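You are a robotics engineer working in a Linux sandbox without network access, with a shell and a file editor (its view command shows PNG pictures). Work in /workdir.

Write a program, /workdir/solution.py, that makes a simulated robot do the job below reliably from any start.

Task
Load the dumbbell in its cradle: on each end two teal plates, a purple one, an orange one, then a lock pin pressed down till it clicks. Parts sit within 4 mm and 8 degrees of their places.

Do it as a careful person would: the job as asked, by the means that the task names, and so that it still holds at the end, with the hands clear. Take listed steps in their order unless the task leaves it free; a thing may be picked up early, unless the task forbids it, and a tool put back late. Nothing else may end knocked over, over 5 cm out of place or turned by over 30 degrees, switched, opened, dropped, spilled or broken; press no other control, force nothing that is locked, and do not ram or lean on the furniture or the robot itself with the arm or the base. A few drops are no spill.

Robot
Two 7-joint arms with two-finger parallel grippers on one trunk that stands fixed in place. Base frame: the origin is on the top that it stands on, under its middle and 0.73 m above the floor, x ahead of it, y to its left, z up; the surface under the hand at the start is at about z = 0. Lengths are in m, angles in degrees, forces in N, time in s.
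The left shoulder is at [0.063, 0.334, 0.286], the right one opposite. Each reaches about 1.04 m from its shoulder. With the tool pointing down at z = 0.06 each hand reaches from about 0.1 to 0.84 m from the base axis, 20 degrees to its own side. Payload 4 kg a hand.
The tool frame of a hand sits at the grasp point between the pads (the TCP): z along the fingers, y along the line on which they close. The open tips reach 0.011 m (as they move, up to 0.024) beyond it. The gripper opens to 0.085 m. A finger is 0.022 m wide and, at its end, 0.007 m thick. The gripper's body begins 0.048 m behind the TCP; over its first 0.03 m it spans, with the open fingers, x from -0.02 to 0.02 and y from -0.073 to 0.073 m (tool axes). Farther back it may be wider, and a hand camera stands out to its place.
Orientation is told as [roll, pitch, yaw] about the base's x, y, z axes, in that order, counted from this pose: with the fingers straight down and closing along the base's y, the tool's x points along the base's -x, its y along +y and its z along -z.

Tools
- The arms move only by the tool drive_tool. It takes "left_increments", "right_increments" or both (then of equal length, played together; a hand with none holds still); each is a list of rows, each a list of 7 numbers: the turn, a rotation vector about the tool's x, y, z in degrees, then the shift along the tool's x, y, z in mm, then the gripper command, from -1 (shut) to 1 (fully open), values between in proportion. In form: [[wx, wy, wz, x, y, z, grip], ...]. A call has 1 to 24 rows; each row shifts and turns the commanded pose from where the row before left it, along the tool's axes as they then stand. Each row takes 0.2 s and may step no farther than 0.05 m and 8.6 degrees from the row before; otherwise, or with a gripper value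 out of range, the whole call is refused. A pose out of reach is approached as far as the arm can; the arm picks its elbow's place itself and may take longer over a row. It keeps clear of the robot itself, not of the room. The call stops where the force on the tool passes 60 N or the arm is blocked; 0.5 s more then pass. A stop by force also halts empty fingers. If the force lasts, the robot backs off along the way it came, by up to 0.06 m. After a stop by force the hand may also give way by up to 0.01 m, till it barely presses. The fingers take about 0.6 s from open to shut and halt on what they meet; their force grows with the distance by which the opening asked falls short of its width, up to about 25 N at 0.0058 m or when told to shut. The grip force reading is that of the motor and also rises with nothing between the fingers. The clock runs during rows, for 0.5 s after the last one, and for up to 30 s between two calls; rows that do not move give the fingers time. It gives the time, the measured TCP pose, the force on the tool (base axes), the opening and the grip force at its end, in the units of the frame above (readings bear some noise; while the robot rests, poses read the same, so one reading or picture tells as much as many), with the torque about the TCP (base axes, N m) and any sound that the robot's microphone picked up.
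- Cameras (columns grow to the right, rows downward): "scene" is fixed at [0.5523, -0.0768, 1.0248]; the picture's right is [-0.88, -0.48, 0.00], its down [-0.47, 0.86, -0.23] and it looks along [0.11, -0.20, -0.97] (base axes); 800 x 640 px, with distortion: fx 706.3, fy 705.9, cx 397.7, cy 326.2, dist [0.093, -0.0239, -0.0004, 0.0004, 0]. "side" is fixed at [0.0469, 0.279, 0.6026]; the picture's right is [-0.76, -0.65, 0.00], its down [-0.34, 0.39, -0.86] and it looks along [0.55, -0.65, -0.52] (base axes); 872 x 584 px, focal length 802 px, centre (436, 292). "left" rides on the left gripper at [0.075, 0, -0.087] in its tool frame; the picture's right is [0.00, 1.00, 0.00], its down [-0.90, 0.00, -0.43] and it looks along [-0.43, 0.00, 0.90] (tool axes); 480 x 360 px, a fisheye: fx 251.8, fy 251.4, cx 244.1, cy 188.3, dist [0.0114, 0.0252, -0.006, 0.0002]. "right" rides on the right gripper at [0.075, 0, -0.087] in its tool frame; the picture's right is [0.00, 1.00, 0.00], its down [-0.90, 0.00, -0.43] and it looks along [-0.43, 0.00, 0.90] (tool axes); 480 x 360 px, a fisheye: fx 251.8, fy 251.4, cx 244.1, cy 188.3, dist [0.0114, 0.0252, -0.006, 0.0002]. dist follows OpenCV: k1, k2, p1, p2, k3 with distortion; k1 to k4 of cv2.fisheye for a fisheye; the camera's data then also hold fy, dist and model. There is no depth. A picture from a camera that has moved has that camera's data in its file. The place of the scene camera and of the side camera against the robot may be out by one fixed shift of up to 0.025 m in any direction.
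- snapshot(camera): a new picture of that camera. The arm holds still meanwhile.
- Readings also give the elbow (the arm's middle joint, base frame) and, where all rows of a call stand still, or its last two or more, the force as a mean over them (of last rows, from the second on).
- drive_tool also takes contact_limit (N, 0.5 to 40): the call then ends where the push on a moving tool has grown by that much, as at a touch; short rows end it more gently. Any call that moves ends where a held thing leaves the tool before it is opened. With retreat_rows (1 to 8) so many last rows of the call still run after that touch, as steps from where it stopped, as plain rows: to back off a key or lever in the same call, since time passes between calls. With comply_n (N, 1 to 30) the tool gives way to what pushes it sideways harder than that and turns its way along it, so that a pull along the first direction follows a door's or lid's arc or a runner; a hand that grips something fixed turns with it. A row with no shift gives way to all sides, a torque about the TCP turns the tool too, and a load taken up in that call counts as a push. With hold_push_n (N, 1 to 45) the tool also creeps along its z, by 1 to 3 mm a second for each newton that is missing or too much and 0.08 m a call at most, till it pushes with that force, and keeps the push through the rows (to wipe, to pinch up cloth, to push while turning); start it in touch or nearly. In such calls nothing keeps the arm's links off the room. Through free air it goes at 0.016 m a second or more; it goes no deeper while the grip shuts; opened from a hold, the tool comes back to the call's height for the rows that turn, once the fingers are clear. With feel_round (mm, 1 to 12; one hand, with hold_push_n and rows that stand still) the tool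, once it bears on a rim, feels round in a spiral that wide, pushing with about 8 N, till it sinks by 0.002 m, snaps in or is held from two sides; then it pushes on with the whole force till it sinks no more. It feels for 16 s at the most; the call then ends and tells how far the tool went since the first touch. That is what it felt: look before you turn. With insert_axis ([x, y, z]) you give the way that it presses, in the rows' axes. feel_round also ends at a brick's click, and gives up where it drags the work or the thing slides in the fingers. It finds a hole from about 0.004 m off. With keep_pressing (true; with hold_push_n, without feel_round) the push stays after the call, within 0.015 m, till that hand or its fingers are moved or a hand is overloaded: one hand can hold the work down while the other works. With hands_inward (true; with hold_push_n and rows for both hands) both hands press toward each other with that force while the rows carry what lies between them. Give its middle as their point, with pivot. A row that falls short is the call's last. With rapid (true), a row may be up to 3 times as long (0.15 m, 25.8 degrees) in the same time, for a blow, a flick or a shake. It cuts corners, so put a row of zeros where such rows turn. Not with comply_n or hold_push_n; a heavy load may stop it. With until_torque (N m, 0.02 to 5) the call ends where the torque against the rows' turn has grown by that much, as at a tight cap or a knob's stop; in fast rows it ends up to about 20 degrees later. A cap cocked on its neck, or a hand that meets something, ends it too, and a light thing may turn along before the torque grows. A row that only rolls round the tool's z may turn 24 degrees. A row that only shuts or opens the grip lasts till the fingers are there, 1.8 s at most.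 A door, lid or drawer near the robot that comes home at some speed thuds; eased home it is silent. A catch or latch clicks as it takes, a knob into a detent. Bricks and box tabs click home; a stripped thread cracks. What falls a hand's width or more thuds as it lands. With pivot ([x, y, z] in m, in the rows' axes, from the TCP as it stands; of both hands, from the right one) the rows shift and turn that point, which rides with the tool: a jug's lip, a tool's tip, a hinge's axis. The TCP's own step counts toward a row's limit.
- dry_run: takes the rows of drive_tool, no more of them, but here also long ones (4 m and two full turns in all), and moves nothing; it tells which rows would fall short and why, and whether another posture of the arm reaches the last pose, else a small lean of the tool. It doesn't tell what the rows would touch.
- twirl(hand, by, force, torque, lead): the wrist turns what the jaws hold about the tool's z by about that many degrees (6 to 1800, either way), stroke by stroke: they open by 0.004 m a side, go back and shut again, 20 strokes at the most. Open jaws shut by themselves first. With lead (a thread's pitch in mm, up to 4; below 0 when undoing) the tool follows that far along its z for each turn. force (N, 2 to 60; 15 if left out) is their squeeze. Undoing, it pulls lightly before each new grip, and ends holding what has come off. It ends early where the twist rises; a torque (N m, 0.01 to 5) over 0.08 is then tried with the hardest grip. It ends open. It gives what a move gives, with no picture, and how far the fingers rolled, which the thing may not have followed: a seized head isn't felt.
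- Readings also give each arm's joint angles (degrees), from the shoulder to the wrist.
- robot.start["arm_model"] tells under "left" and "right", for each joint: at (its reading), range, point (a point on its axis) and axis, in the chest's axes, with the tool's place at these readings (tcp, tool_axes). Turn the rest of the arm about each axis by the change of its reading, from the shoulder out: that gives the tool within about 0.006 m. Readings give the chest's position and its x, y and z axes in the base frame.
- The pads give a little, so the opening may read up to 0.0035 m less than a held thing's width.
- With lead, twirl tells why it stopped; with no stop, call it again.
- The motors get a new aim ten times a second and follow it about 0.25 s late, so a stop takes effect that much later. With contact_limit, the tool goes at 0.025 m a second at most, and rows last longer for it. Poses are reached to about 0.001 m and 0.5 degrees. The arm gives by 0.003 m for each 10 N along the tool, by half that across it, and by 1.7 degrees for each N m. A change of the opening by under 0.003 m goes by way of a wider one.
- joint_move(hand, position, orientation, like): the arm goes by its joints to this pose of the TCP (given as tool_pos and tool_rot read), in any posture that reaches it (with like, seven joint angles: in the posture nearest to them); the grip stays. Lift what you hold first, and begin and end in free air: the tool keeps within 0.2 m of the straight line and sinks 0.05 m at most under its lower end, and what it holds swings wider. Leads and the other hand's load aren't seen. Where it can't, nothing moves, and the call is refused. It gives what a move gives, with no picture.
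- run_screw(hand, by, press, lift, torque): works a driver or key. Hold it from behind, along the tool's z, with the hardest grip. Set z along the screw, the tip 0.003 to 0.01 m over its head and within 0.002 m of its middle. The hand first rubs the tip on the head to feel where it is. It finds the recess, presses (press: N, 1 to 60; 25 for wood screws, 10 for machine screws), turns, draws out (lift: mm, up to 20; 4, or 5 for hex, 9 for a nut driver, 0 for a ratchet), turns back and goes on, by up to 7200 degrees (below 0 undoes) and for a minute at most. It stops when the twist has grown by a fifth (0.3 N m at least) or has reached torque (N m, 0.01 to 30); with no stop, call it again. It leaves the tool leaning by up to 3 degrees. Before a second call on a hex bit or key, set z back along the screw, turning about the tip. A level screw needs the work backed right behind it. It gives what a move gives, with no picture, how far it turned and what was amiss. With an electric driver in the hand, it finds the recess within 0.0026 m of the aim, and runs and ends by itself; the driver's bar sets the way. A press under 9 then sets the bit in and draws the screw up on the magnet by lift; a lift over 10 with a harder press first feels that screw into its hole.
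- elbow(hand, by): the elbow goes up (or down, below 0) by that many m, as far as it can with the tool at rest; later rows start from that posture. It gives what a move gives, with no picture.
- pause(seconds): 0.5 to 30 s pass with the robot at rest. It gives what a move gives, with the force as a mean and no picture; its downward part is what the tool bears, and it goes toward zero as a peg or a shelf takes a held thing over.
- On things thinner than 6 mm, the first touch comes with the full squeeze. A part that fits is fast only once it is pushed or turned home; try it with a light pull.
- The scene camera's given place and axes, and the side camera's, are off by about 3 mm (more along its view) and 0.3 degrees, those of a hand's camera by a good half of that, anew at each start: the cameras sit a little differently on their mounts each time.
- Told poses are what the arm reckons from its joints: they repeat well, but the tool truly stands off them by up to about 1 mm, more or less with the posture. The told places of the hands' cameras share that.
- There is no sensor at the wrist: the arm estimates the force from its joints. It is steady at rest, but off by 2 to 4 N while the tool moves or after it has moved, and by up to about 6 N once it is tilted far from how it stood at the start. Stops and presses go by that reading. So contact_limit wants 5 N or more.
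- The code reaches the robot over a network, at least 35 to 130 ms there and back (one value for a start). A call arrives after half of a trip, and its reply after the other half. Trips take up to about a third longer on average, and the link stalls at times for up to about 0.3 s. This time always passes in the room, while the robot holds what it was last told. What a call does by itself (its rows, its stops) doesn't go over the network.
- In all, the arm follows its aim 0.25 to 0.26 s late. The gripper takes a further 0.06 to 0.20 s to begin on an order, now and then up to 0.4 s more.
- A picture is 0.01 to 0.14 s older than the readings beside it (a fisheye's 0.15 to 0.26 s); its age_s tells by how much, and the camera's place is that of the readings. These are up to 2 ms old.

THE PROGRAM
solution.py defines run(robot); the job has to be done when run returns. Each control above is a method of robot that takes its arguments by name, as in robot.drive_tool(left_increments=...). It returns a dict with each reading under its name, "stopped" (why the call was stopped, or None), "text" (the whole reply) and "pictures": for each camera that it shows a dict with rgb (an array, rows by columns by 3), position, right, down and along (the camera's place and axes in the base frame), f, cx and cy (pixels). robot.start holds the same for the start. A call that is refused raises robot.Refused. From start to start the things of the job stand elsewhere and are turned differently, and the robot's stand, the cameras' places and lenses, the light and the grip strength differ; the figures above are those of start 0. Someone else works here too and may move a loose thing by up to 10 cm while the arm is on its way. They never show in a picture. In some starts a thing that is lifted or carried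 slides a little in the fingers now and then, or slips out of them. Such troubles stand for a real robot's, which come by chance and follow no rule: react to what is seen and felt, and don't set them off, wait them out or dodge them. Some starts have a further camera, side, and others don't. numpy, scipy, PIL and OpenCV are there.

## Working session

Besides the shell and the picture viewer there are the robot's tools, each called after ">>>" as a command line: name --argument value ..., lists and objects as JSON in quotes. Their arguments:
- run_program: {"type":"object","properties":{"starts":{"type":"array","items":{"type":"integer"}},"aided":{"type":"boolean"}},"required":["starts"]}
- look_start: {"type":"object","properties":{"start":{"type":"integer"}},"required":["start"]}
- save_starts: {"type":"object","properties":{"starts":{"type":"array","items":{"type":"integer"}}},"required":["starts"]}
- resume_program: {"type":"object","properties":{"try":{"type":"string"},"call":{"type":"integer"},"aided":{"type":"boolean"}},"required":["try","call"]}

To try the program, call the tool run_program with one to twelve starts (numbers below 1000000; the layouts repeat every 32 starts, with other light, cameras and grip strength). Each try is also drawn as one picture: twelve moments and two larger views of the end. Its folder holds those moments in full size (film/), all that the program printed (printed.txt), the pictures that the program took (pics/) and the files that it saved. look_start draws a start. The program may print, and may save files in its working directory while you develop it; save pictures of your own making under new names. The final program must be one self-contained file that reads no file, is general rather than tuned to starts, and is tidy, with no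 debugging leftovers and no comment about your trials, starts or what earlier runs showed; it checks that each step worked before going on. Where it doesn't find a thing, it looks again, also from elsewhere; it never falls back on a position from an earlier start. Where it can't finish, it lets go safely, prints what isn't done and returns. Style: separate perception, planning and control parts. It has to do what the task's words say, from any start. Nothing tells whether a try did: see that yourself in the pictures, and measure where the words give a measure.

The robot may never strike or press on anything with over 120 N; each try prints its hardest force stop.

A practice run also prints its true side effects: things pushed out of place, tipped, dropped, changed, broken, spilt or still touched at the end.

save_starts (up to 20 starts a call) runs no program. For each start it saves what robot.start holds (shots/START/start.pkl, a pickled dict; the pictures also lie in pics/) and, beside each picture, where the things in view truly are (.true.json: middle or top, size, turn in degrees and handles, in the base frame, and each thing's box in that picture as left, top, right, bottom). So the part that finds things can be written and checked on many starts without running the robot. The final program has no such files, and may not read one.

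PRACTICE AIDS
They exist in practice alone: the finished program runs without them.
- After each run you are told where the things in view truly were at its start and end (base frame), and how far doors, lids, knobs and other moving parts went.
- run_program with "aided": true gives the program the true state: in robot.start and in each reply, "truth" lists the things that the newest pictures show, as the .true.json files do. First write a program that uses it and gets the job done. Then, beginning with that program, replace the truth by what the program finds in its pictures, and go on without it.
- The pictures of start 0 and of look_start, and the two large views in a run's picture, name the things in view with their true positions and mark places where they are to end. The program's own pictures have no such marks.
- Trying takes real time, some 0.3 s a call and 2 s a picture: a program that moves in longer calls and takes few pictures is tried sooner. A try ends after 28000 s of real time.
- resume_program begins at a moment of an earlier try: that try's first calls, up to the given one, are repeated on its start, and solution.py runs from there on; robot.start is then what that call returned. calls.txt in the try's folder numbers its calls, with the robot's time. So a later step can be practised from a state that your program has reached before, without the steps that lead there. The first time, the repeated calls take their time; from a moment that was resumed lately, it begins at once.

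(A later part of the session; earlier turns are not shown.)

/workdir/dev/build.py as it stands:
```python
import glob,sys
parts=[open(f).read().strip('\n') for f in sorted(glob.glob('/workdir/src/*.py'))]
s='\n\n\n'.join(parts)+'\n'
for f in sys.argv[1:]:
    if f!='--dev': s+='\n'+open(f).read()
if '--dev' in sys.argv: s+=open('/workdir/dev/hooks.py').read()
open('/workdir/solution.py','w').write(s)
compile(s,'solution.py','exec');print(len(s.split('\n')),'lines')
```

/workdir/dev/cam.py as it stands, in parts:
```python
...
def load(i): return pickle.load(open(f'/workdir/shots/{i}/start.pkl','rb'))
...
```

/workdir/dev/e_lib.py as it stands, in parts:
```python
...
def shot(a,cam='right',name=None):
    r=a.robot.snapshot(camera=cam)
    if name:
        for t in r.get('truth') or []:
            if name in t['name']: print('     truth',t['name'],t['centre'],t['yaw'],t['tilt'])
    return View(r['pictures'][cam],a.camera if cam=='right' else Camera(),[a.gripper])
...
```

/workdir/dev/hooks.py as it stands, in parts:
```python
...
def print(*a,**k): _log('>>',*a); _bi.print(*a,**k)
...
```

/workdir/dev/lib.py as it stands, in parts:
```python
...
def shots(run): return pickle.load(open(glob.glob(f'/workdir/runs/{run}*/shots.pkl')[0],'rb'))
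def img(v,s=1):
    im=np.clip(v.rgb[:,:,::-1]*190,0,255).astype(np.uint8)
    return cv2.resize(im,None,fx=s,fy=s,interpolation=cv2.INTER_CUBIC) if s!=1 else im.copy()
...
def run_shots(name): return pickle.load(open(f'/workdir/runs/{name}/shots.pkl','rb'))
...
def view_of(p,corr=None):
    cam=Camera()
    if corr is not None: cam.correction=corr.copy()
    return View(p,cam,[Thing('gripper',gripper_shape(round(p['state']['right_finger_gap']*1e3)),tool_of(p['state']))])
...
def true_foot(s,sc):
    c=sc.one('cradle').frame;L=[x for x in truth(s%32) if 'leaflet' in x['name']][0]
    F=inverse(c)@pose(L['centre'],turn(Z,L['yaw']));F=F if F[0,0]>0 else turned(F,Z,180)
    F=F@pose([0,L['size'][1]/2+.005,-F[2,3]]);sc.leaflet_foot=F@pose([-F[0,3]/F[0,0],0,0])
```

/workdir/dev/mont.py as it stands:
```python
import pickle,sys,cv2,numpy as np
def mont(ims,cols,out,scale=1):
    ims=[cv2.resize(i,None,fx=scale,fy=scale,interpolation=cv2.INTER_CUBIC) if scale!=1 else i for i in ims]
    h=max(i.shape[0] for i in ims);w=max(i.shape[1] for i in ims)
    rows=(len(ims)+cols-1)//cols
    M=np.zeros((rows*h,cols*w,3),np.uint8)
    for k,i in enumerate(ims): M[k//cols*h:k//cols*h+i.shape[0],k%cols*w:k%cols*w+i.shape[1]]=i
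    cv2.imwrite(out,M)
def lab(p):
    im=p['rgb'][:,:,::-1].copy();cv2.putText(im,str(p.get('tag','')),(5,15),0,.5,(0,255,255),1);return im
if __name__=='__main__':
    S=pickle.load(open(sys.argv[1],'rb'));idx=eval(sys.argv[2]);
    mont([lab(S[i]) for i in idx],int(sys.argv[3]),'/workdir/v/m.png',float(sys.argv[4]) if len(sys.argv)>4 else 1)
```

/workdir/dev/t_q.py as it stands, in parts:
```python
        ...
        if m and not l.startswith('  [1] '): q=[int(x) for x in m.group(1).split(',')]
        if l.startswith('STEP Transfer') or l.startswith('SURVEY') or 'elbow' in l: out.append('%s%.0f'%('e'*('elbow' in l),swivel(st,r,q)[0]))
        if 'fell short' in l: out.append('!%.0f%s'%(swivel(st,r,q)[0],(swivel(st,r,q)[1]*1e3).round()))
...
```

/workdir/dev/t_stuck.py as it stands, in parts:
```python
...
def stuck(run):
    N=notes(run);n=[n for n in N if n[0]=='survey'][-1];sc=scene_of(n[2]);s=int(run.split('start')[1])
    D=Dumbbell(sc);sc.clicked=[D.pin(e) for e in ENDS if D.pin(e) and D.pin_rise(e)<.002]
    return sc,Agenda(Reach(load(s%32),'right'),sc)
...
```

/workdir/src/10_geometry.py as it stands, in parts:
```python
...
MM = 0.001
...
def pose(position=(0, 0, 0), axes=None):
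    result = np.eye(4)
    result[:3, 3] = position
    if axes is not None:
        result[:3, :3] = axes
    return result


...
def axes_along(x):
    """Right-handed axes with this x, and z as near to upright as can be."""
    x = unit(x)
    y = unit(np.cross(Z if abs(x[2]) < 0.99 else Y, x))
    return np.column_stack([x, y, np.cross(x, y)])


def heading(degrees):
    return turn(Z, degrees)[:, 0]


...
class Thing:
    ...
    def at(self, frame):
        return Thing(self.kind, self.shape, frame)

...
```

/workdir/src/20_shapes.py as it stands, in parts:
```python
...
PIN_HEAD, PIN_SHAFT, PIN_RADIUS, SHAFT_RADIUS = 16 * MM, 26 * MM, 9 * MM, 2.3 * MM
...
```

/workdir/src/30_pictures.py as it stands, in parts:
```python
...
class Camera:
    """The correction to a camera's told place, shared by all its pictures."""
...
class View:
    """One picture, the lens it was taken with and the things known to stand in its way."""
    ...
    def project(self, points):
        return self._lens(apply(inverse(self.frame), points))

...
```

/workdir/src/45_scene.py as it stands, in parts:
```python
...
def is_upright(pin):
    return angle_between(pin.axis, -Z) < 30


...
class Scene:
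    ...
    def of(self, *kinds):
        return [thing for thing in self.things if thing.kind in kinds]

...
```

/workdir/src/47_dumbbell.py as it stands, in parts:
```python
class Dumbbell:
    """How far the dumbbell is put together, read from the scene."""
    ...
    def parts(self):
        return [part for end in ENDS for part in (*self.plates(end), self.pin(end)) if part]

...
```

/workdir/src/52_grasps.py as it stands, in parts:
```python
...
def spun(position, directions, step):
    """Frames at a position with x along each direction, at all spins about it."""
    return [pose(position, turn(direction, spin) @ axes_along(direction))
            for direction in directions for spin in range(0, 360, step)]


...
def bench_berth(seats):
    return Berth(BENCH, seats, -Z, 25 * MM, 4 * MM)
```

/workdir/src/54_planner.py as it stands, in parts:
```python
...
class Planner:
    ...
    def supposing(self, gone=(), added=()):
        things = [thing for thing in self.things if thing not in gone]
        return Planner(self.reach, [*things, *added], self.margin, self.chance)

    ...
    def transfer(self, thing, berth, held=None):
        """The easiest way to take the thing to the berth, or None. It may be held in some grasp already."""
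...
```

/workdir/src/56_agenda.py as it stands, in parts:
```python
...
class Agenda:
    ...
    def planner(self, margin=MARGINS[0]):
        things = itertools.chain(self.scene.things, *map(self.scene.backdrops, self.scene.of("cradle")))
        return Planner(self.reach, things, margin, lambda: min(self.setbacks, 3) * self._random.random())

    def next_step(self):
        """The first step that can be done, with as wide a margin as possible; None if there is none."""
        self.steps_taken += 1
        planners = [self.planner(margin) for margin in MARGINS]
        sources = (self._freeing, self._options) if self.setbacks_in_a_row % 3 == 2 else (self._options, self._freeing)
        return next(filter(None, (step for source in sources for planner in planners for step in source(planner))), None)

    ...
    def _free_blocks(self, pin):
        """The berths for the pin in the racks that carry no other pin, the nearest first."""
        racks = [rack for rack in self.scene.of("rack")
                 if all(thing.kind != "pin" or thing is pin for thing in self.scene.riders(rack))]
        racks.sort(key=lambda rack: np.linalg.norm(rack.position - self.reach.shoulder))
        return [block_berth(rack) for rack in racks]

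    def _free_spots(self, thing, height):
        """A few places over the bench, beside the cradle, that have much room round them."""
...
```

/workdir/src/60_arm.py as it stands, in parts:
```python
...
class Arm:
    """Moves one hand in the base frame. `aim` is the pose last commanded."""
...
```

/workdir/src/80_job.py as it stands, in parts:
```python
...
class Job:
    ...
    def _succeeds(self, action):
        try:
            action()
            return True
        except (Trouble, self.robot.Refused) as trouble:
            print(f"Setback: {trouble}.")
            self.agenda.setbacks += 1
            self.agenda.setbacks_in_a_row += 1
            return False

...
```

View /workdir/runs/018_start51/film.png

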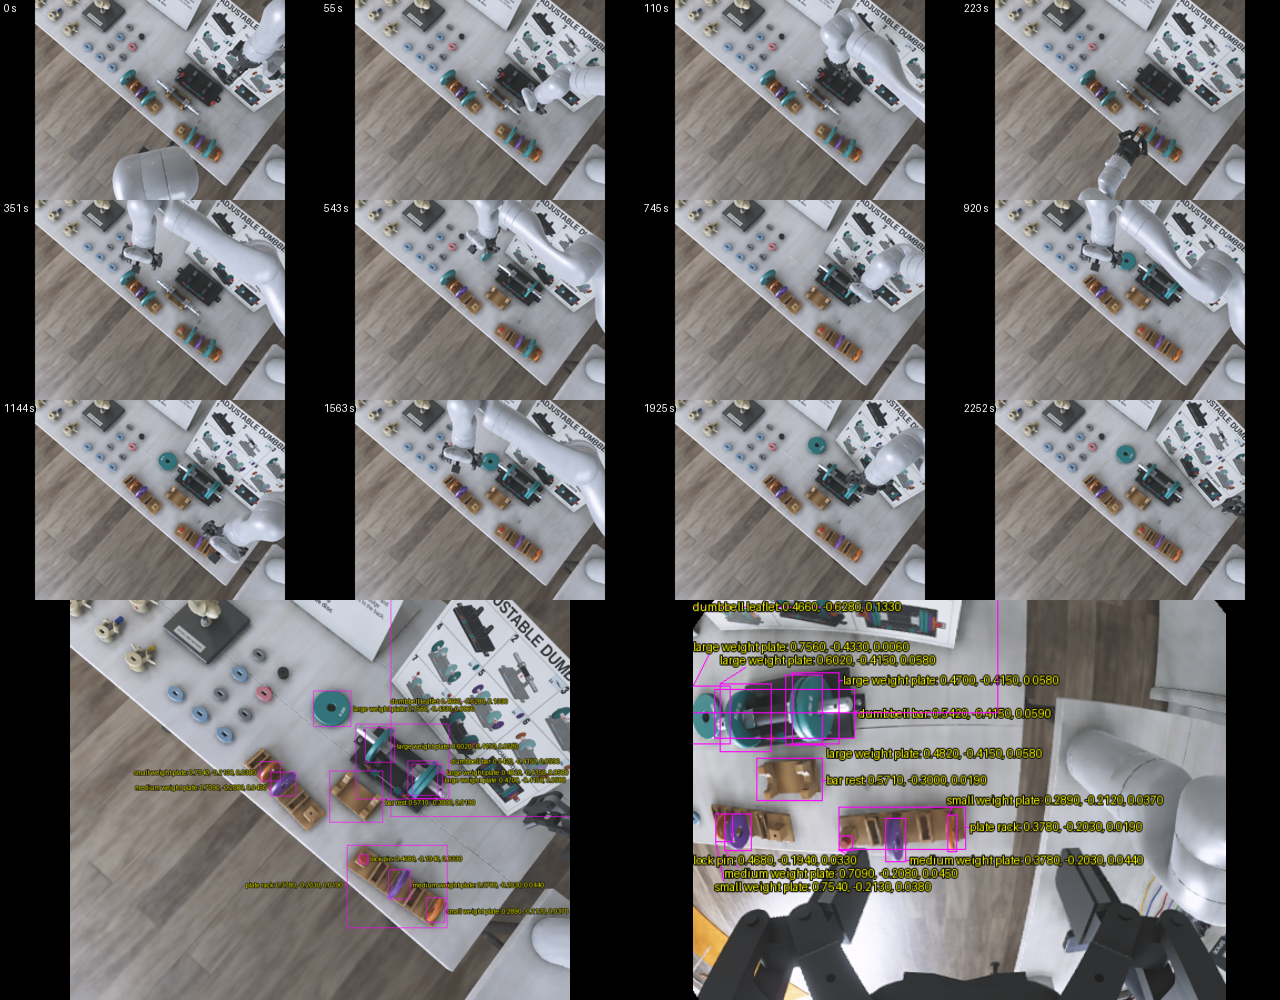

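```bash
cd /workdir
grep -l "leant on" runs/01[3-8]*/log.txt; for f in runs/01[3-8]*/log.txt; do awk -v f=$f '/^STEP/{s=$0} /held thing left|slipped out|not in the fingers/ && /Setback/ {print f, "|", substr(s,1,70), "|", substr(p,1,95)} /^  \[[0-9]+\] drive/{p=$0}' $f; done | sed -E 's/runs.//; s/.log.txt//; s/STEP Transfer//; s/, /,/g; s/ +/ /g' | cut -c1-170 | grep -v start51
```

```text
runs/018_start51/log.txt
013_start5 | purple [327.8,-262.7,44.5] -> bar y276 l20|y270 l0 sho | [162] drive 5 t 279.4 [401.3,-415.6,154.8] [-0.2,-0.3,-90.0] F [-0.9,0.3,-0.7] gap 0.0
013_start5 | purple [702.9,-213.8,44.6] -> bar y267 l0|y270 l0 shor | [222] drive 12 {'contact_limit': 15} t 381.3 [675.3,-414.9,99.9] [0.3,-0.2,-90.0] F [0.4,
014_start17 | teal [301.2,-233.7,54.6] -> bar y266 l20|y270 l0 short | [140] drive 16 {'contact_limit': 15} t 235.7 [418.5,-418.0,117.2] [0.3,0.2,-89.7] F [-1.9
015_start20 | pin [445.9,-467.6,20.4] -> rack y136 l33|y274 l60 shor | [77] drive 4 t 125.5 [415.5,-265.0,85.9] [-0.3,-60.0,-86.1] F [2.6,0.1,-0.7] gap 17.6 
016_start20 | teal [671.4,-312.7,54.6] -> bar y272 l0|y270 l0 short | [97] drive 3 t 176.8 [670.4,-312.2,194.8] [0.2,0.1,-88.5] F [0.7,1.4,-1.5] gap 0.0 16.
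017_start17 | pin [610.8,-383.3,21.5] -> bench y229 l1|y225 l15 shor | [50] drive 8 t 90.3 [751.0,-382.8,111.4] [-0.5,14.9,-135.0] F [-0.9,-0.8,1.5] gap 0.0 
017_start17 | teal [706.9,-242.3,54.6] -> bar y288 l10|y270 l0 short | [128] drive 6 t 216.5 [703.9,-235.4,123.9] [0.5,-10.1,-72.0] F [-1.1,0.8,4.9] gap 0.0 
017_start18 | bar [341.1,-398.8,21.3] -> cradle y182 l20|y180 l9 sho | [60] drive 10 t 110.8 [340.5,-404.4,127.3] [-20.0,0.9,-179.0] F [0.2,1.3,0.1] gap 0.0 
017_start18 | orange [772.2,-230.6,37.6] -> bar y268 l11|y270 l0 sho | [369] drive 9 {'contact_limit': 15} t 625.2 [661.1,-414.4,97.1] [0.2,0.0,-90.0] F [0.8,0
017_start29 | orange [226.7,-212.8,37.6] -> bar y270 l30|y270 l0 sho | [225] drive 5 t 385.9 [404.8,-415.2,129.6] [0.1,-0.2,-89.8] F [1.1,-0.7,-1.2] gap 0.0 
017_start29 | pin [407.4,-213.1,46.0] -> bar y255 l0|y195 l0 short 2 | [330] drive 16 t 549.6 [606.8,-378.1,187.4] [0.0,-0.2,-154.5] F [-0.2,-0.4,-2.0] gap 0
017_start3 | orange [757.1,-245.1,37.5] -> bar y277 l0|y270 l0 shor | [263] drive 6 t 453.7 [758.9,-244.7,106.0] [-0.4,0.2,-87.9] F [-0.2,1.6,-3.4] gap 8.0 
017_start31 | pin [739.6,-442.3,7.3] -> bench y226 l4|y225 l30 short | [64] drive 4 t 116.3 [813.6,-422.6,72.2] [0.0,29.7,-134.9] F [-0.3,-0.8,-1.7] gap 16.4
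017_start31 | pin [740.2,-442.3,7.4] -> bench y228 l4|y225 l30 short | [105] drive 4 t 173.6 [813.5,-423.3,73.9] [0.1,30.1,-134.9] F [-0.3,-0.7,-2.0] gap 16.
017_start31 | pin [740.4,-441.9,7.4] -> bench y228 l5|y225 l30 short | [145] drive 4 t 232.4 [814.2,-422.4,71.9] [0.0,30.0,-134.8] F [1.1,-0.6,-1.5] gap 16.0
017_start31 | pin [741.0,-441.6,7.5] -> bench y230 l5|y225 l30 short | [186] drive 4 t 291.0 [813.6,-422.6,72.0] [0.3,30.2,-134.9] F [-0.2,-0.2,-2.3] gap 16.
017_start8 | bar [639.2,-306.3,32.1] -> cradle y180 l0|y180 l1 shor | [50] drive 2 t 91.5 [638.7,-306.4,120.0] [0.1,-0.3,179.8] F [-1.7,1.1,1.4] gap 0.0 23.
017_start8 | purple [719.4,-206.6,44.4] -> bar y264 l0|y270 l11 sho | [232] drive 6 t 400.3 [719.4,-206.4,112.3] [-0.3,0.0,-95.4] F [-0.7,1.0,0.2] gap 0.0 3
017_start8 | purple [718.1,-205.4,44.5] -> bar y85 l20|y270 l11 sho | [270] drive 11 {'contact_limit': 15} t 461.1 [773.3,-409.4,97.9] [3.8,-9.9,-90.7] F [-0.6
018_start40 | teal [808.8,-213.7,54.7] -> bar y265 l30|y270 l11 shor | [201] drive 12 t 361.9 [776.3,-386.1,198.6] [4.5,-9.3,-90.4] F [-0.5,0.0,-1.4] gap 0.0
018_start40 | pin [457.9,-312.4,9.0] -> rack y91 l40|y300 l50 short | [477] drive 24 t 822.4 [489.1,-289.6,114.2] [-30.8,-29.1,148.9] F [-1.0,-0.2,-1.8] gap
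018_start41 | teal [739.2,-385.2,44.1] -> bar y269 l0|y270 l0 short | [159] drive 6 t 270.1 [679.8,-466.1,172.8] [0.3,0.0,-90.3] F [1.8,0.0,0.6] gap 0.0 18.
018_start41 | pin [741.2,-424.5,9.0] -> rack y134 l40|y269 l50 short | [575] drive 22 t 980.7 [636.0,-356.4,113.4] [36.6,18.9,-175.8] F [2.9,0.0,0.3] gap 0.0
018_start49 | pin [436.0,-244.5,46.0] -> bar y251 l0|y195 l0 short 3 | [488] drive 4 t 817.1 [428.2,-416.4,125.9] [0.1,0.8,-165.1] F [-0.3,0.0,2.0] gap 0.0 3
018_start62 | purple [675.3,-414.9,34.9] -> bar y180 l0|y180 l0 shor | [262] drive 4 t 438.9 [662.8,-414.8,66.8] [-0.1,0.6,-179.8] F [4.3,-0.2,-2.9] gap 19.6
```

```bash
cd /workdir; for s in 61 50; do echo == $s; grep -n "STEP\|>>\|SURVEY" runs/018_start$s/log.txt | sed -E 's/SURVEY missing (\[[^]]*\]).*/SURVEY \1/; s/ cpu [0-9]+//; s/Transfer //; s/Setback: //; s/, /,/g' | grep -v "emulated slip\|Stroke" | cut -c1-120 | awk '/SURVEY/{printf "%s ", $0; next}{print}'; done; cat dev/t_stuck.py
```

```text
== 61
26:SURVEY [] 29:STEP pin [651.3,-362.0,34.2] -> rack y255 l1|y225 l0 short 8 cost 0.0
43:>> DROP pin [425.0,-218.0,135.0]
85:SURVEY [] 86:STEP bar [540.5,-305.0,31.9] -> cradle y180 l5|y180 l6 short 0 cost 0.0
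118:STEP teal [362.5,-212.3,54.7] -> bar y270 l0|y270 l0 short 19 cost 0.0
156:STEP teal [667.4,-212.5,54.5] -> bar y265 l0|y270 l0 short 19 cost 0.0
195:STEP teal [272.0,-212.9,54.8] -> bar y270 l30|y270 l0 short 21 cost 0.0
210:>> DROP plate [291.0,-224.0,178.0]
251:SURVEY ['teal'] 283:SURVEY [] 284:STEP teal [298.7,-560.8,44.4] -> bar y271 l0|y270 l2 short 20 cost 0.0
298:>> DROP plate [310.0,-546.0,173.0]
340:SURVEY [] 341:STEP teal [316.7,-510.3,46.0] -> bar y92 l10|y270 l6 short 20 cost 0.0
380:STEP teal [801.4,-225.6,54.7] -> bar y85 l11|y270 l0 short 21 cost 2.5
420:STEP purple [317.2,-213.1,44.6] -> bar y270 l30|y270 l0 short 21 cost 0.0
459:STEP purple [711.2,-216.4,44.7] -> bar y264 l10|y270 l0 short 22 cost 0.0
498:STEP orange [227.2,-212.7,37.6] -> bar y270 l30|y270 l0 short 20 cost 0.0
537:STEP orange [755.3,-223.4,37.8] -> bar y264 l10|y270 l0 short 21 cost 1.0
577:STEP pin [377.7,-305.0,33.9] -> bar y225 l7|y180 l7 short 0 cost 0.0
603:STEP pin [475.3,-146.9,8.3] -> rack y271 l30|y270 l63 short 14 cost 2.5
654:STEP pin [407.2,-212.9,46.0] -> bar y255 l0|y195 l0 short 1 cost 0.5
668:>> DROP pinbar [469.0,-259.0,187.0]
701:SURVEY [] 702:STEP Haul pin [434.8,-263.4,8.4] 
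745:SURVEY [] 777:SURVEY [] 809:SURVEY [] 840:SURVEY [] 844:>> Not done: the far end is not locked.
845:>> real 1926 s,s
== 50
26:SURVEY [] 34:STEP bar [530.7,-395.7,28.9] -> bench y277 l5|y180 l1 short 0 cost 6.0
66:STEP bar [340.1,-395.8,20.0] -> cradle y180 l0|y180 l1 short 0 cost 0.0
71:>> the bar is not where it should be.
111:SURVEY [] 124:STEP bar [341.2,-405.3,21.4] -> cradle y183 l20|y180 l14 short 0 cost 0.5
137:>> DROP bar [480.0,-412.0,127.0]
178:SURVEY ['bar'] 211:SURVEY ['bar'] 250:SURVEY [] 265:STEP Haul pin [458.5,-272.6,34.4] 
312:SURVEY [] 313:STEP pin [476.3,-344.9,10.8] -> bench y203 l23|y135 l20 short 0 cost 8.6
373:SURVEY [] 411:SURVEY [] 450:SURVEY [] 454:>> Not done: the bar is not seated in the cradle; the near end lacks plates (teal,teal,purple,orange); the near end 
455:>> real 969 s,s
# t_stuck.py RUN : the scene after the last survey; which loose things can be gripped; next step
exec(open('/workdir/dev/lib.py').read())
import time
def stuck(run):
    N=notes(run);n=[n for n in N if n[0]=='survey'][-1];sc=scene_of(n[2]);s=int(run.split('start')[1])
    D=Dumbbell(sc);sc.clicked=[D.pin(e) for e in ENDS if D.pin(e) and D.pin_rise(e)<.002]
    return sc,Agenda(Reach(load(s%32),'right'),sc)
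if __name__=='__main__':
    sc,ag=stuck(sys.argv[1]);D=Dumbbell(sc);c=sc.one('cradle')
    for t in sc.things:
        if t not in D.parts():
            txt=''
            if t.kind in ('pin',*PLATE_RADIUS) and not sc.rack_of(t):
                for m in MARGINS:
                    P=ag.planner(m);G=P.grasps(t);txt+=' %d/%d'%(sum(P.can_grip(t,g) for g in G),len(G))
            print(t.kind,(t.position*1e3).round(),'rel',((t.position-c.position)*1e3).round(),t.axis.round(2),txt)
    if len(sys.argv)>2:
        t0=time.time();st=ag.next_step();print(st and (type(st).__name__,st[0].kind,st[2].berth.host.kind if isinstance(st,Transfer) else ''),time.time()-t0)
```

```bash
cd /workdir; export OMP_NUM_THREADS=1 OPENBLAS_NUM_THREADS=1; python3 dev/build.py --dev; cat dev/lib.py | head -60; python3 dev/t_stuck.py 018_start61; python3 dev/t_stuck.py 018_start50; sed -n '66,71p' runs/018_start50/log.txt | cut -c1-200;  cat dev/v10.py
```

```text
2500 lines
import sys,glob,pickle,json,os
sys.path.insert(0,'/workdir/dev')
for f in sorted(glob.glob('/workdir/src/*.py')):
    exec(compile(open(f).read(),f,'exec'))
from mont import mont
from cam import load,truth
def tool_of(st,h='right'):
    return pose(st[h+'_tool_pos'],Rotation.from_euler('xyz',st[h+'_tool_rot'],degrees=True).as_matrix()@np.diag([-1.,1,-1]))
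def shots(run): return pickle.load(open(glob.glob(f'/workdir/runs/{run}*/shots.pkl')[0],'rb'))
def img(v,s=1):
    im=np.clip(v.rgb[:,:,::-1]*190,0,255).astype(np.uint8)
    return cv2.resize(im,None,fx=s,fy=s,interpolation=cv2.INTER_CUBIC) if s!=1 else im.copy()
def dots(im,px,s,col,r=1):
    for p in px:
        if np.all(np.abs(p)<1e4): cv2.circle(im,tuple(np.round(((p+.5)*s-.5)*16).astype(int).tolist()),int(r*16),col,-1,cv2.LINE_AA,4)
def wire(im,v,t,s,col=(0,255,0),hide=True):
    for so in t.shape.solids:
        if len(so.normals)<14: P=so._along_edges(slice(None),1.5*MM)[0]
        else: P=so.outline(apply(inverse(t.frame),v.eye),1.5*MM)[0]
        P=apply(t.frame,P)
        if hide and len(P): P=P[v.sees(P,[t])]
        dots(im,v.project(P),s,col,.7)
    for sp in t.shape.spots:
        dots(im,v.project(apply(t.frame,sp.outline(apply(inverse(t.frame),v.eye),MM)[0])),s,(0,255,255),.7)
def orthov(v,frame,x0,x1,y0,y1,res=.2,grid=10):
    xs=np.arange(x0,x1,res);ys=np.arange(y1,y0,-res);A,B=np.meshgrid(xs,ys)
    px=v.project(apply(frame,np.stack([A,B,0*A],-1)*MM)).astype(np.float32)
    im=cv2.remap(img(v),px,None,cv2.INTER_CUBIC)
    im=(255*(im/255.)**.7).astype(np.uint8)
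    o=im.copy()
    for g in np.arange(np.ceil(x0/grid)*grid,x1,grid):
        c=int(round((g-x0)/res));o[:,min(c,o.shape[1]-1)]=(0,255,0)
    for g in np.arange(np.ceil(y0/grid)*grid,y1,grid):
        r=int(round((y1-g)/res));o[min(r,o.shape[0]-1)]=(0,255,0)
    im=cv2.addWeighted(im,.7,o,.3,0)
    for g in np.arange(np.ceil(x0/grid)*grid,x1,grid): cv2.putText(im,'%d'%g,(int((g-x0)/res)-8,10),0,.35,(0,255,255))
    for g in np.arange(np.ceil(y0/grid)*grid,y1,grid): cv2.putText(im,'%d'%g,(0,int((y1-g)/res)+3),0,.35,(0,255,255))
    return im
def run_shots(name): return pickle.load(open(f'/workdir/runs/{name}/shots.pkl','rb'))
def hand_views(S,cam=None):
    cam=cam or Camera()
    return [View(p,cam,[Thing('gripper',gripper_shape(round(p['state']['right_finger_gap']*1e3)),tool_of(p['state']))]) for p in S if p['cam']=='right']
KINDS={'large weight plate':'teal','medium weight plate':'purple','small weight plate':'orange','dumbbell bar':'bar','lock pin':'pin','bar rest':'rest','plate rack':'rack'}
def centre_of(t):
    return t.position+{'pin':.013*t.axis,'rest':.0185*Z,'rack':.019*Z}.get(t.kind,0)
def err_to(t,T):
    c=[x for x in T if KINDS.get(x['name'])==t.kind]
    if not c: return np.full(3,np.nan),None
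    x=min(c,key=lambda x:np.linalg.norm(centre_of(t)-x['centre']));return (centre_of(t)-x['centre'])*1e3,x
def notes(name): return pickle.load(open(f'/workdir/runs/{name}/notes.pkl','rb'))
def view_of(p,corr=None):
    cam=Camera()
    if corr is not None: cam.correction=corr.copy()
    return View(p,cam,[Thing('gripper',gripper_shape(round(p['state']['right_finger_gap']*1e3)),tool_of(p['state']))])
def scene_of(L):
    sc=Scene();sc.things=[make(k,f.copy()) for k,f in L];return sc
def show(v,things,others,s=2,reach=4,im=None):
    im=img(v,s) if im is None else im
    for t in things:
        o=Outline(t,v,others,reach)
cradle [ 541. -415.    0.] rel [0. 0. 0.] [ 1. -0. -0.] 
rack [ 318. -212.   -0.] rel [-223.  203.   -0.] [ 1.    0.01 -0.  ] 
rack [ 712. -217.   -0.] rel [171. 198.  -0.] [-1.   0.1 -0. ] 
bar [ 541. -415.   59.] rel [ 1. -0. 59.] [ 1. -0.  0.] 
rest [ 541. -305.   -0.] rel [  0. 109.  -0.] [1. 0. 0.] 
pin [ 405. -316.    8.] rel [-135.   99.    8.] [0.01 0.01 1.  ]  44/192 44/192 46/192
cradle [ 540. -416.    0.] rel [0. 0. 0.] [ 1. -0. -0.] 
rack [ 323. -265.   -0.] rel [-217.  151.   -0.] [ 0.96  0.26 -0.  ] 
rack [ 728. -229.   -0.] rel [188. 187.  -0.] [-1.    0.04 -0.  ] 
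teal [ 367. -254.   55.] rel [-173.  162.   55.] [0.97 0.26 0.01] 
teal [ 280. -277.   55.] rel [-260.  139.   55.] [0.96 0.27 0.01] 
teal [ 682. -228.   55.] rel [142. 188.  55.] [-1.    0.04  0.01] 
teal [ 817. -233.   55.] rel [277. 183.  55.] [-1.    0.04  0.  ] 
purple [ 324. -265.   45.] rel [-217.  151.   45.] [0.96 0.26 0.  ] 
purple [ 728. -230.   45.] rel [188. 187.  45.] [-1.    0.03 -0.01] 
orange [ 236. -289.   37.] rel [-304.  127.   37.] [ 0.96  0.27 -0.  ] 
orange [ 772. -232.   38.] rel [232. 184.  38.] [-1.    0.03  0.  ] 
rest [ 539. -306.   -0.] rel [ -1. 110.  -0.] [-1.   -0.01  0.  ] 
pin [ 710. -363.   34.] rel [170.  54.  34.] [-0.    0.01 -1.  ]  734/960 734/960 734/960
bar [ 289. -617.   60.] rel [-251. -201.   60.] [0.99 0.12 0.02] 
pin [ 341. -377.    9.] rel [-199.   39.    9.] [-0.66 -0.75  0.  ]  56/1360 72/1360 134/1360
STEP Transfer bar [340.1, -395.8, 20.0] -> cradle y180 l0|y180 l1 short 0 cost 0.0 cpu 17
  [53] drive 13  t 97.0 [340.1, -395.8, 126.6] [-0.1, 0.3, 179.9] F [0.6, 0.9, 1.9] gap 41.6 0.1 q [-14, 14, -1, 130, 0, 35, 13] 
  [54] drive 4  t 98.4 [339.9, -395.4, 98.3] [-0.1, 0.1, -180.0] F [0.6, -0.1, 2.1] gap 41.6 0.1 q [-14, 19, -1, 132, 0, 28, 13] 
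  [55] shot 13 right
    confirm bar False a0.13/221 moved [0.0, 0.0, 0.0] 0.0deg err [-0.9, 9.2, -1.0] tilt 34
>> Setback: the bar is not where it should be.
# v10.py RUN shots... : zoomed crops round the held/confirmed thing, raw | overlay (state AFTER the first confirm of that shot)
exec(open('/workdir/dev/lib.py').read())
run=sys.argv[1];S=run_shots(run);N=notes(run);ims=[];H=int(os.environ.get('H',70));s=int(os.environ.get('S',3))
for a in sys.argv[2:]:
    i=int(a);k=[j for j,n in enumerate(N) if n[0]=='confirm' and n[1]==i+1][0]
    n=N[k];idx=n[4];sc=scene_of(N[min(k+1,len(N)-1)][2] if len(N[min(k+1,len(N)-1)][2])==len(n[2]) else n[2]);v=view_of(S[i],n[3]);t=sc.things[idx]
    t=t if np.linalg.norm(t.position-n[2][idx][1][:3,3])<.02 else make(t.kind,n[2][idx][1]);c=v.project(t.position[None])[0];x0,y0=int(np.clip(c[0]-H,0,480-2*H))*s,int(np.clip(c[1]-H,0,360-2*H))*s
    raw=(255*(img(v,s)/255.)**.7).astype(np.uint8);ov=show(v,[t],sc.things,s,im=raw.copy())
    im=np.vstack([x[y0:y0+2*H*s,x0:x0+2*H*s] for x in (raw,ov)]).copy();cv2.putText(im,a,(5,20),0,.6,(0,0,255),2);ims.append(im)
cv2.imwrite('/workdir/v/a.png',np.hstack(ims))
```

```bash
cd /workdir; export OMP_NUM_THREADS=1 OPENBLAS_NUM_THREADS=1; sed -n 60,90p dev/lib.py; cat > /tmp/a.py <<'E'
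import sys; sys.argv=['x']
src=open('/workdir/dev/t_stuck.py').read().split("if __name__")[0]; exec(src)
sc,ag=stuck('018_start61'); true_foot(61%32,sc)
pin=[p for p in sc.of('pin') if p not in Dumbbell(sc).parts()][0]
P=ag.planner(0.0)
print('upright',is_upright(pin),'spots',np.round(np.array(ag._free_spots(pin,PIN_RADIUS))*1e3))
for spot in ag._free_spots(pin,PIN_RADIUS):
  for d in range(0,360,45):
    way=heading(d);laid=pin.at(pose(spot,axes_along(way)))
    a=[bool(P.supposing([pin],[laid]).transfer(laid,b)) for b in ag._free_blocks(pin)]
    print(d,a,bool(P.transfer(pin,bench_berth(spun(spot,[way],15)))),end=' | ')
  print()
print(ag.next_step())
E
python3 /tmp/a.py; sed -n '668,745p' runs/018_start61/log.txt | grep -v "drive\|shot\|elbow" | cut -c1-150 | head -30
```

```text
        o=Outline(t,v,others,reach)
        dots(im,o.pixels,s,(0,255,0),.9);dots(im,o.pixels[~o.found],s,(0,0,255),1.1);dots(im,o.targets[o.found],s,(255,0,255),.7)
    return im
def true_foot(s,sc):
    c=sc.one('cradle').frame;L=[x for x in truth(s%32) if 'leaflet' in x['name']][0]
    F=inverse(c)@pose(L['centre'],turn(Z,L['yaw']));F=F if F[0,0]>0 else turned(F,Z,180)
    F=F@pose([0,L['size'][1]/2+.005,-F[2,3]]);sc.leaflet_foot=F@pose([-F[0,3]/F[0,0],0,0])
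upright False spots [[ 341. -314.    9.]
 [ 341. -374.    9.]
 [ 281. -314.    9.]]
0 [False, False] False | 45 [False, False] True | 90 [True, True] False | 135 [True, True] False | 180 [False, True] False | 225 [False, True] False | 270 [True, True] False | 315 [False, False] False | 
0 [False, False] False | 45 [True, True] False | 90 [True, True] True | 135 [False, True] False | 180 [False, False] False | 225 [True, True] False | 270 [True, True] False | 315 [False, False] False | 
0 [False, False] False | 45 [False, False] True | 90 [True, True] True | 135 [False, True] False | 180 [False, True] False | 225 [False, True] False | 270 [True, True] False | 315 [False, False] False | 
None
>> DROP pinbar [469.0, -259.0, 187.0]
>> Setback: the right arm was stopped: emulated slip.
    confirm bar True a0.81/130 moved [0.1, 0.3, 0.0] 0.0deg err [0.3, 0.2, 0.0] tilt 0
    confirm orange True a0.88/64 moved [-0.1, -0.0, -0.0] 0.1deg err [0.1, 0.3, -0.0] tilt 90
    confirm pin True a0.98/45 moved [0.0, 0.0, 0.1] 0.2deg err [0.8, 0.3, 0.4] tilt 0
    confirm orange True a0.75/40 moved [-0.5, 0.0, -0.0] 0.2deg err [0.3, 0.1, -0.0] tilt 90
    confirm rack True a0.88/725 moved [0.2, 0.2, 0.0] 0.0deg err [0.5, 0.1, -0.0] tilt 0
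    confirm rack True a0.77/766 moved [0.0, 0.6, 0.0] 0.5deg err [0.6, 0.1, -0.0] tilt 0
    confirm rest True a0.90/710 moved [-0.2, 0.1, 0.0] 0.0deg err [0.6, -0.2, -0.5] tilt 0
    confirm pin False a0.04/146 moved [0.0, 0.0, 0.0] 0.0deg err [-25.9, 51.7, 42.2] tilt 180
SURVEY missing [] cradle [541, -415, 0]  | rack [318, -212, 0]  | rack [712, -217, 0]  | teal [481, -415, 58]  | teal [602, -415, 58]  | teal [614, -4
STEP Haul pin [434.8, -263.4, 8.4]  cpu 69
    confirm pin True a0.74/33 moved [-0.0, 0.2, -0.0] 0.0deg err [0.9, 1.1, 0.4] tilt 180
    feel short -0.3
    feel short -1.0
    confirm bar True a0.75/207 moved [0.0, 0.1, 0.0] 0.0deg err [0.3, 0.3, 0.0] tilt 0
    confirm orange True a0.86/70 moved [0.0, 0.0, 0.0] 0.1deg err [0.2, 0.4, 0.0] tilt 90
    confirm pin True a0.92/65 moved [0.1, 0.0, -0.2] 0.1deg err [0.9, 0.4, 0.2] tilt 0
    confirm orange True a0.88/89 moved [0.3, -0.0, 0.0] 0.2deg err [0.5, 0.1, 0.0] tilt 90
    confirm rack True a0.90/777 moved [0.1, -0.2, -0.0] 0.1deg err [0.6, -0.2, -0.0] tilt 0
    confirm rack True a0.79/931 moved [0.1, 0.1, 0.0] 0.1deg err [0.7, 0.2, -0.0] tilt 0
    confirm rest True a0.87/668 moved [0.1, -0.1, -0.0] 0.0deg err [0.6, -0.3, -0.5] tilt 0
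SURVEY missing [] cradle [541, -415, 0]  | rack [318, -212, 0]  | rack [712, -217, 0]  | teal [481, -415, 58]  | teal [602, -415, 58]  | teal [614, -4
```

```bash
cd /workdir; export OMP_NUM_THREADS=1 OPENBLAS_NUM_THREADS=1; cat > dev/v11.py <<'E'
# v11.py RUN:shot[:x,y,z(mm)[:H]] ... raw crops round a point (default cradle)
exec(open('/workdir/dev/lib.py').read())
ims=[]
for a in sys.argv[1:]:
    f=a.split(':');S=run_shots(f[0]);p=S[int(f[1])];v=view_of(p) if p['cam']=='right' else View(p,Camera())
    c=v.project(np.array([[float(x) for x in f[2].split(',')]])*MM)[0];H=int(f[3]) if len(f)>3 else 80
    h,w=v.rgb.shape[:2];x0,y0=int(np.clip(c[0]-H,0,w-2*H)),int(np.clip(c[1]-H,0,h-2*H))
    im=cv2.resize((255*(img(v)/255.)**.7).astype(np.uint8)[y0:y0+2*H,x0:x0+2*H],(330,330),interpolation=cv2.INTER_CUBIC);cv2.putText(im,f[0][-7:]+':'+f[1],(5,15),0,.5,(0,0,255),1);ims.append(im)
ims+=[0*ims[0]]*(-len(ims)%4 if len(ims)>4 else 0)
cv2.imwrite('/workdir/v/a.png',np.vstack([np.hstack(ims[i:i+4]) for i in range(0,len(ims),4)]))
E
sed -n '137,178p' runs/018_start50/log.txt | grep -o "shot [0-9]*" | tr '\n' ' '; python3 - <<'E'
import pickle
S=pickle.load(open('/workdir/runs/018_start50/shots.pkl','rb'))
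print([x for x in S[25]['truth'] if x['name']=='dumbbell bar'])
E
for s in 53 62; do echo == $s; grep -n "STEP\|>>\|SURVEY" runs/018_start$s/log.txt | sed -E 's/SURVEY missing (\[[^]]*\]).*/SURVEY \1/; s/ cpu [0-9]+//; s/Transfer //; s/Setback: //; s/, /,/g' | grep -v "emulated slip" | cut -c1-100 | awk '/SURVEY/{printf "%s ", $0; next}{print}' | head -${N:-24}; done
```

```text
shot 24 shot 25 shot 26 shot 27 shot 28 shot 29 [{'name': 'dumbbell bar', 'centre': [0.474, -0.417, 0.052], 'size': [0.246, 0.04, 0.04], 'yaw': -176.0, 'tilt': 41, 'foot_top_z': [-0.018, 0.122]}]
== 53
25:SURVEY [] 37:STEP pin [678.2,-413.2,33.9] -> rack y240 l1|y223 l0 short 7 cost 0.0
61:STEP bar [512.8,-370.2,32.2] -> cradle y181 l0|y180 l1 short 0 cost 0.0
79:>> DROP bar [540.0,-465.0,90.0]
100:STEP teal [405.0,-273.7,54.6] -> bar y268 l0|y270 l0 short 19 cost 0.0
114:>> DROP plate [405.0,-331.0,168.0]
156:SURVEY [] 157:STEP teal [413.2,-564.5,44.3] -> bar y272 l0|y270 l7 short 19 cost 0.0
176:>> DROP plate [417.0,-461.0,97.0]
184:STEP Stroke teal [426.6,-465.5,58.0] 
196:>> the teal plate is not where it should be.
236:SURVEY [] 248:STEP Stroke teal [436.4,-464.8,53.5] 
259:>> the teal plate is not where it should be.
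299:SURVEY [] 300:STEP Haul pin [436.8,-233.9,33.7] 
348:SURVEY ['pin'] 383:SURVEY ['pin'] 420:SURVEY ['pin'] 457:SURVEY ['pin'] 458:STEP Stroke teal [436.6,-465.0,53.4] 
469:>> the teal plate is not where it should be.
507:SURVEY ['pin'] 539:SURVEY ['pin'] 578:SURVEY ['pin'] 616:SURVEY ['pin'] 617:STEP Stroke teal [436.7,-464.7,53.6] 
628:>> the teal plate is not where it should be.
666:SURVEY ['pin'] 695:SURVEY ['pin'] 732:SURVEY ['pin'] 769:SURVEY ['pin'] 770:STEP Stroke teal [436.6,-464.9,53.6] 
781:>> the teal plate is not where it should be.
821:SURVEY ['pin'] 855:SURVEY ['pin'] 892:SURVEY ['pin'] 929:SURVEY ['pin'] 930:STEP Stroke teal [437.3,-464.6,54.0] 
941:>> the teal plate is not where it should be.
978:SURVEY ['pin'] 1010:SURVEY ['pin'] 1049:SURVEY ['pin'] 1087:SURVEY ['pin'] 1088:STEP Stroke teal [437.2,-464.3,54.0] 
1099:>> the teal plate is not where it should be.
1138:SURVEY ['pin'] 1167:SURVEY ['pin'] 1205:SURVEY ['pin'] 1242:SURVEY ['pin'] 1243:STEP Stroke teal [437.3,-464.5,54.2] 
1254:>> the teal plate is not where it should be.
== 62
26:SURVEY [] 38:STEP pin [611.5,-391.8,21.7] -> bench y182 l1|y180 l0 short 0 cost 2.0
61:STEP bar [512.9,-316.6,32.8] -> cradle y184 l0|y180 l1 short 0 cost 0.0
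80:>> DROP bar [539.0,-415.0,91.0]
108:STEP teal [378.6,-206.8,55.1] -> bar y274 l0|y270 l0 short 19 cost 0.0
134:STEP Stroke teal [461.3,-415.2,58.0] 
146:STEP teal [703.7,-225.0,54.4] -> bar y265 l0|y270 l0 short 19 cost 0.0
173:STEP Stroke teal [619.5,-415.2,58.0] 
185:STEP teal [288.8,-213.8,54.7] -> bar y275 l20|y270 l0 short 21 cost 0.0
212:STEP Stroke teal [446.3,-414.6,58.0] 
224:STEP Haul rack [748.9,-230.4,-0.0] 
239:STEP teal [812.1,-237.0,54.4] -> bar y265 l21|y270 l0 short 21 cost 2.5
266:STEP Stroke teal [634.3,-415.0,58.0] 
278:STEP purple [334.0,-210.5,44.7] -> bar y274 l10|y270 l0 short 21 cost 0.0
305:STEP Stroke purple [436.8,-414.9,58.0] 
317:STEP purple [723.0,-229.1,44.6] -> bar y264 l0|y270 l0 short 22 cost 0.0
337:>> DROP plate [677.0,-415.0,103.0]
374:SURVEY [] 375:STEP purple [675.3,-414.9,34.9] -> bar y180 l0|y180 l0 short 10 cost 8.0
394:>> DROP plate [670.0,-414.0,67.0]
397:>> the purple plate slipped out of the fingers.
432:SURVEY [] 433:STEP Haul pin [449.7,-236.4,34.2] 
478:SURVEY [] 479:STEP purple [743.7,-410.3,4.9] -> bench y315 l35|y163 l59 short 2 cost 9.0
488:>> DROP plate [744.0,-410.0,53.0]
527:SURVEY [] 528:STEP purple [738.9,-408.3,5.0] -> bench y285 l35|y162 l59 short 2 cost 10.0
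533:>> the purple plate is not where it should be.
```

```bash
cd /workdir; export OMP_NUM_THREADS=1 OPENBLAS_NUM_THREADS=1; sed -n '196,236p' runs/018_start53/log.txt | grep -o "shot [0-9]*" | tr '\n' ' ';echo;  grep -n "STEP\|>>\|SURVEY" runs/018_start62/log.txt | sed -E 's/SURVEY missing (\[[^]]*\]).*/SURVEY \1/; s/ cpu [0-9]+//; s/Transfer //; s/Setback: //; s/, /,/g' | grep -v "emulated slip" | cut -c1-100 | awk '/SURVEY/{printf "%s ", $0; next}{print}' | tail -n +25 | grep -v Stroke; grep -o "shot [0-9]*" runs/018_start62/log.txt | tail -12 | tr '\n' ' '
```

```text
shot 32 shot 33 shot 34 shot 35 shot 36 shot 37 
569:SURVEY [] 570:STEP pin [409.8,-245.4,8.9] -> bench y306 l20|y210 l10 short 0 cost 7.0
593:STEP purple [745.9,-472.3,5.9] -> bench y270 l45|y124 l46 short 3 cost 9.0
618:STEP purple [735.0,-416.6,34.6] -> bar y210 l0|y270 l5 short 21 cost 0.0
657:STEP orange [243.5,-217.8,37.6] -> bar y275 l30|y270 l0 short 20 cost 0.0
696:STEP orange [767.3,-233.3,37.7] -> bar y266 l20|y270 l0 short 21 cost 0.0
735:STEP pin [886.3,-305.7,8.5] -> bench y213 l40|y180 l10 short 0 cost 10.6
758:STEP pin [739.2,-334.1,9.0] -> rack y271 l30|y275 l60 short 14 cost 1.0
796:STEP pin [423.5,-205.3,46.1] -> bar y290 l0|y195 l0 short 3 cost 0.5
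823:STEP pin [355.1,-319.0,9.0] -> bench y213 l0|y180 l15 short 3 cost 3.0
846:STEP pin [298.9,-314.8,9.0] -> rack y91 l40|y294 l50 short 12 cost 0.0
855:>> DROP pin [300.0,-320.0,59.0]
890:SURVEY [] 891:STEP pin [306.7,-266.8,11.4] -> bench y257 l20|y180 l20 short 1 cost 5.0
900:>> the fingers did not close on the pin.
935:SURVEY [] 936:STEP pin [319.6,-270.1,9.7] -> bench y260 l15|y240 l20 short 0 cost 0.0
959:STEP pin [359.5,-315.9,9.0] -> bench y151 l0|y180 l15 short 2 cost 2.0
983:STEP pin [318.3,-354.6,9.0] -> rack y92 l40|y294 l50 short 12 cost 0.0
1030:STEP Haul rack [722.6,-228.1,-0.0] 
1044:STEP pin [658.8,-220.6,46.0] -> bar y204 l0|y195 l0 short 1 cost 0.5
1054:>> DROP pinbar [663.0,-218.0,95.0]
1089:SURVEY [] 1090:STEP pin [659.3,-220.5,46.0] -> bar y294 l0|y195 l0 short 1 cost 0.5
1104:>> DROP pinbar [654.0,-323.0,157.0]
1139:SURVEY [] 1171:SURVEY [] 1203:SURVEY [] 1207:>> Not done: the far end is not locked.
1208:>> real 2617 s,s
shot 172 shot 173 shot 174 shot 175 shot 176 shot 177 shot 178 shot 179 shot 180 shot 181 shot 182 shot 183 
```

```bash
cd /workdir; export OMP_NUM_THREADS=1 OPENBLAS_NUM_THREADS=1; python3 dev/v11.py 018_start50:24:474,-417,40:110 018_start50:26:474,-417,40:110 018_start50:28:474,-417,40:110 018_start50:29:474,-417,40:110 018_start53:32:440,-465,50:60 018_start53:34:440,-465,50:60 018_start53:36:440,-465,50:60 018_start53:37:440,-465,50:60 018_start62:173:647,-408,17:45 018_start62:174:647,-408,17:45 018_start62:175:647,-408,17:45 018_start62:176:647,-408,17:45; python3 dev/t_stuck.py 018_start62 | tail -2
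```

```text
rest [ 513. -317.   -0.] rel [-26.  98.  -0.] [1.   0.06 0.  ] 
pin [ 649. -397.   12.] rel [110.  18.  12.] [-0.15 -0.94  0.32]  0/1360 0/1360 0/1360
```

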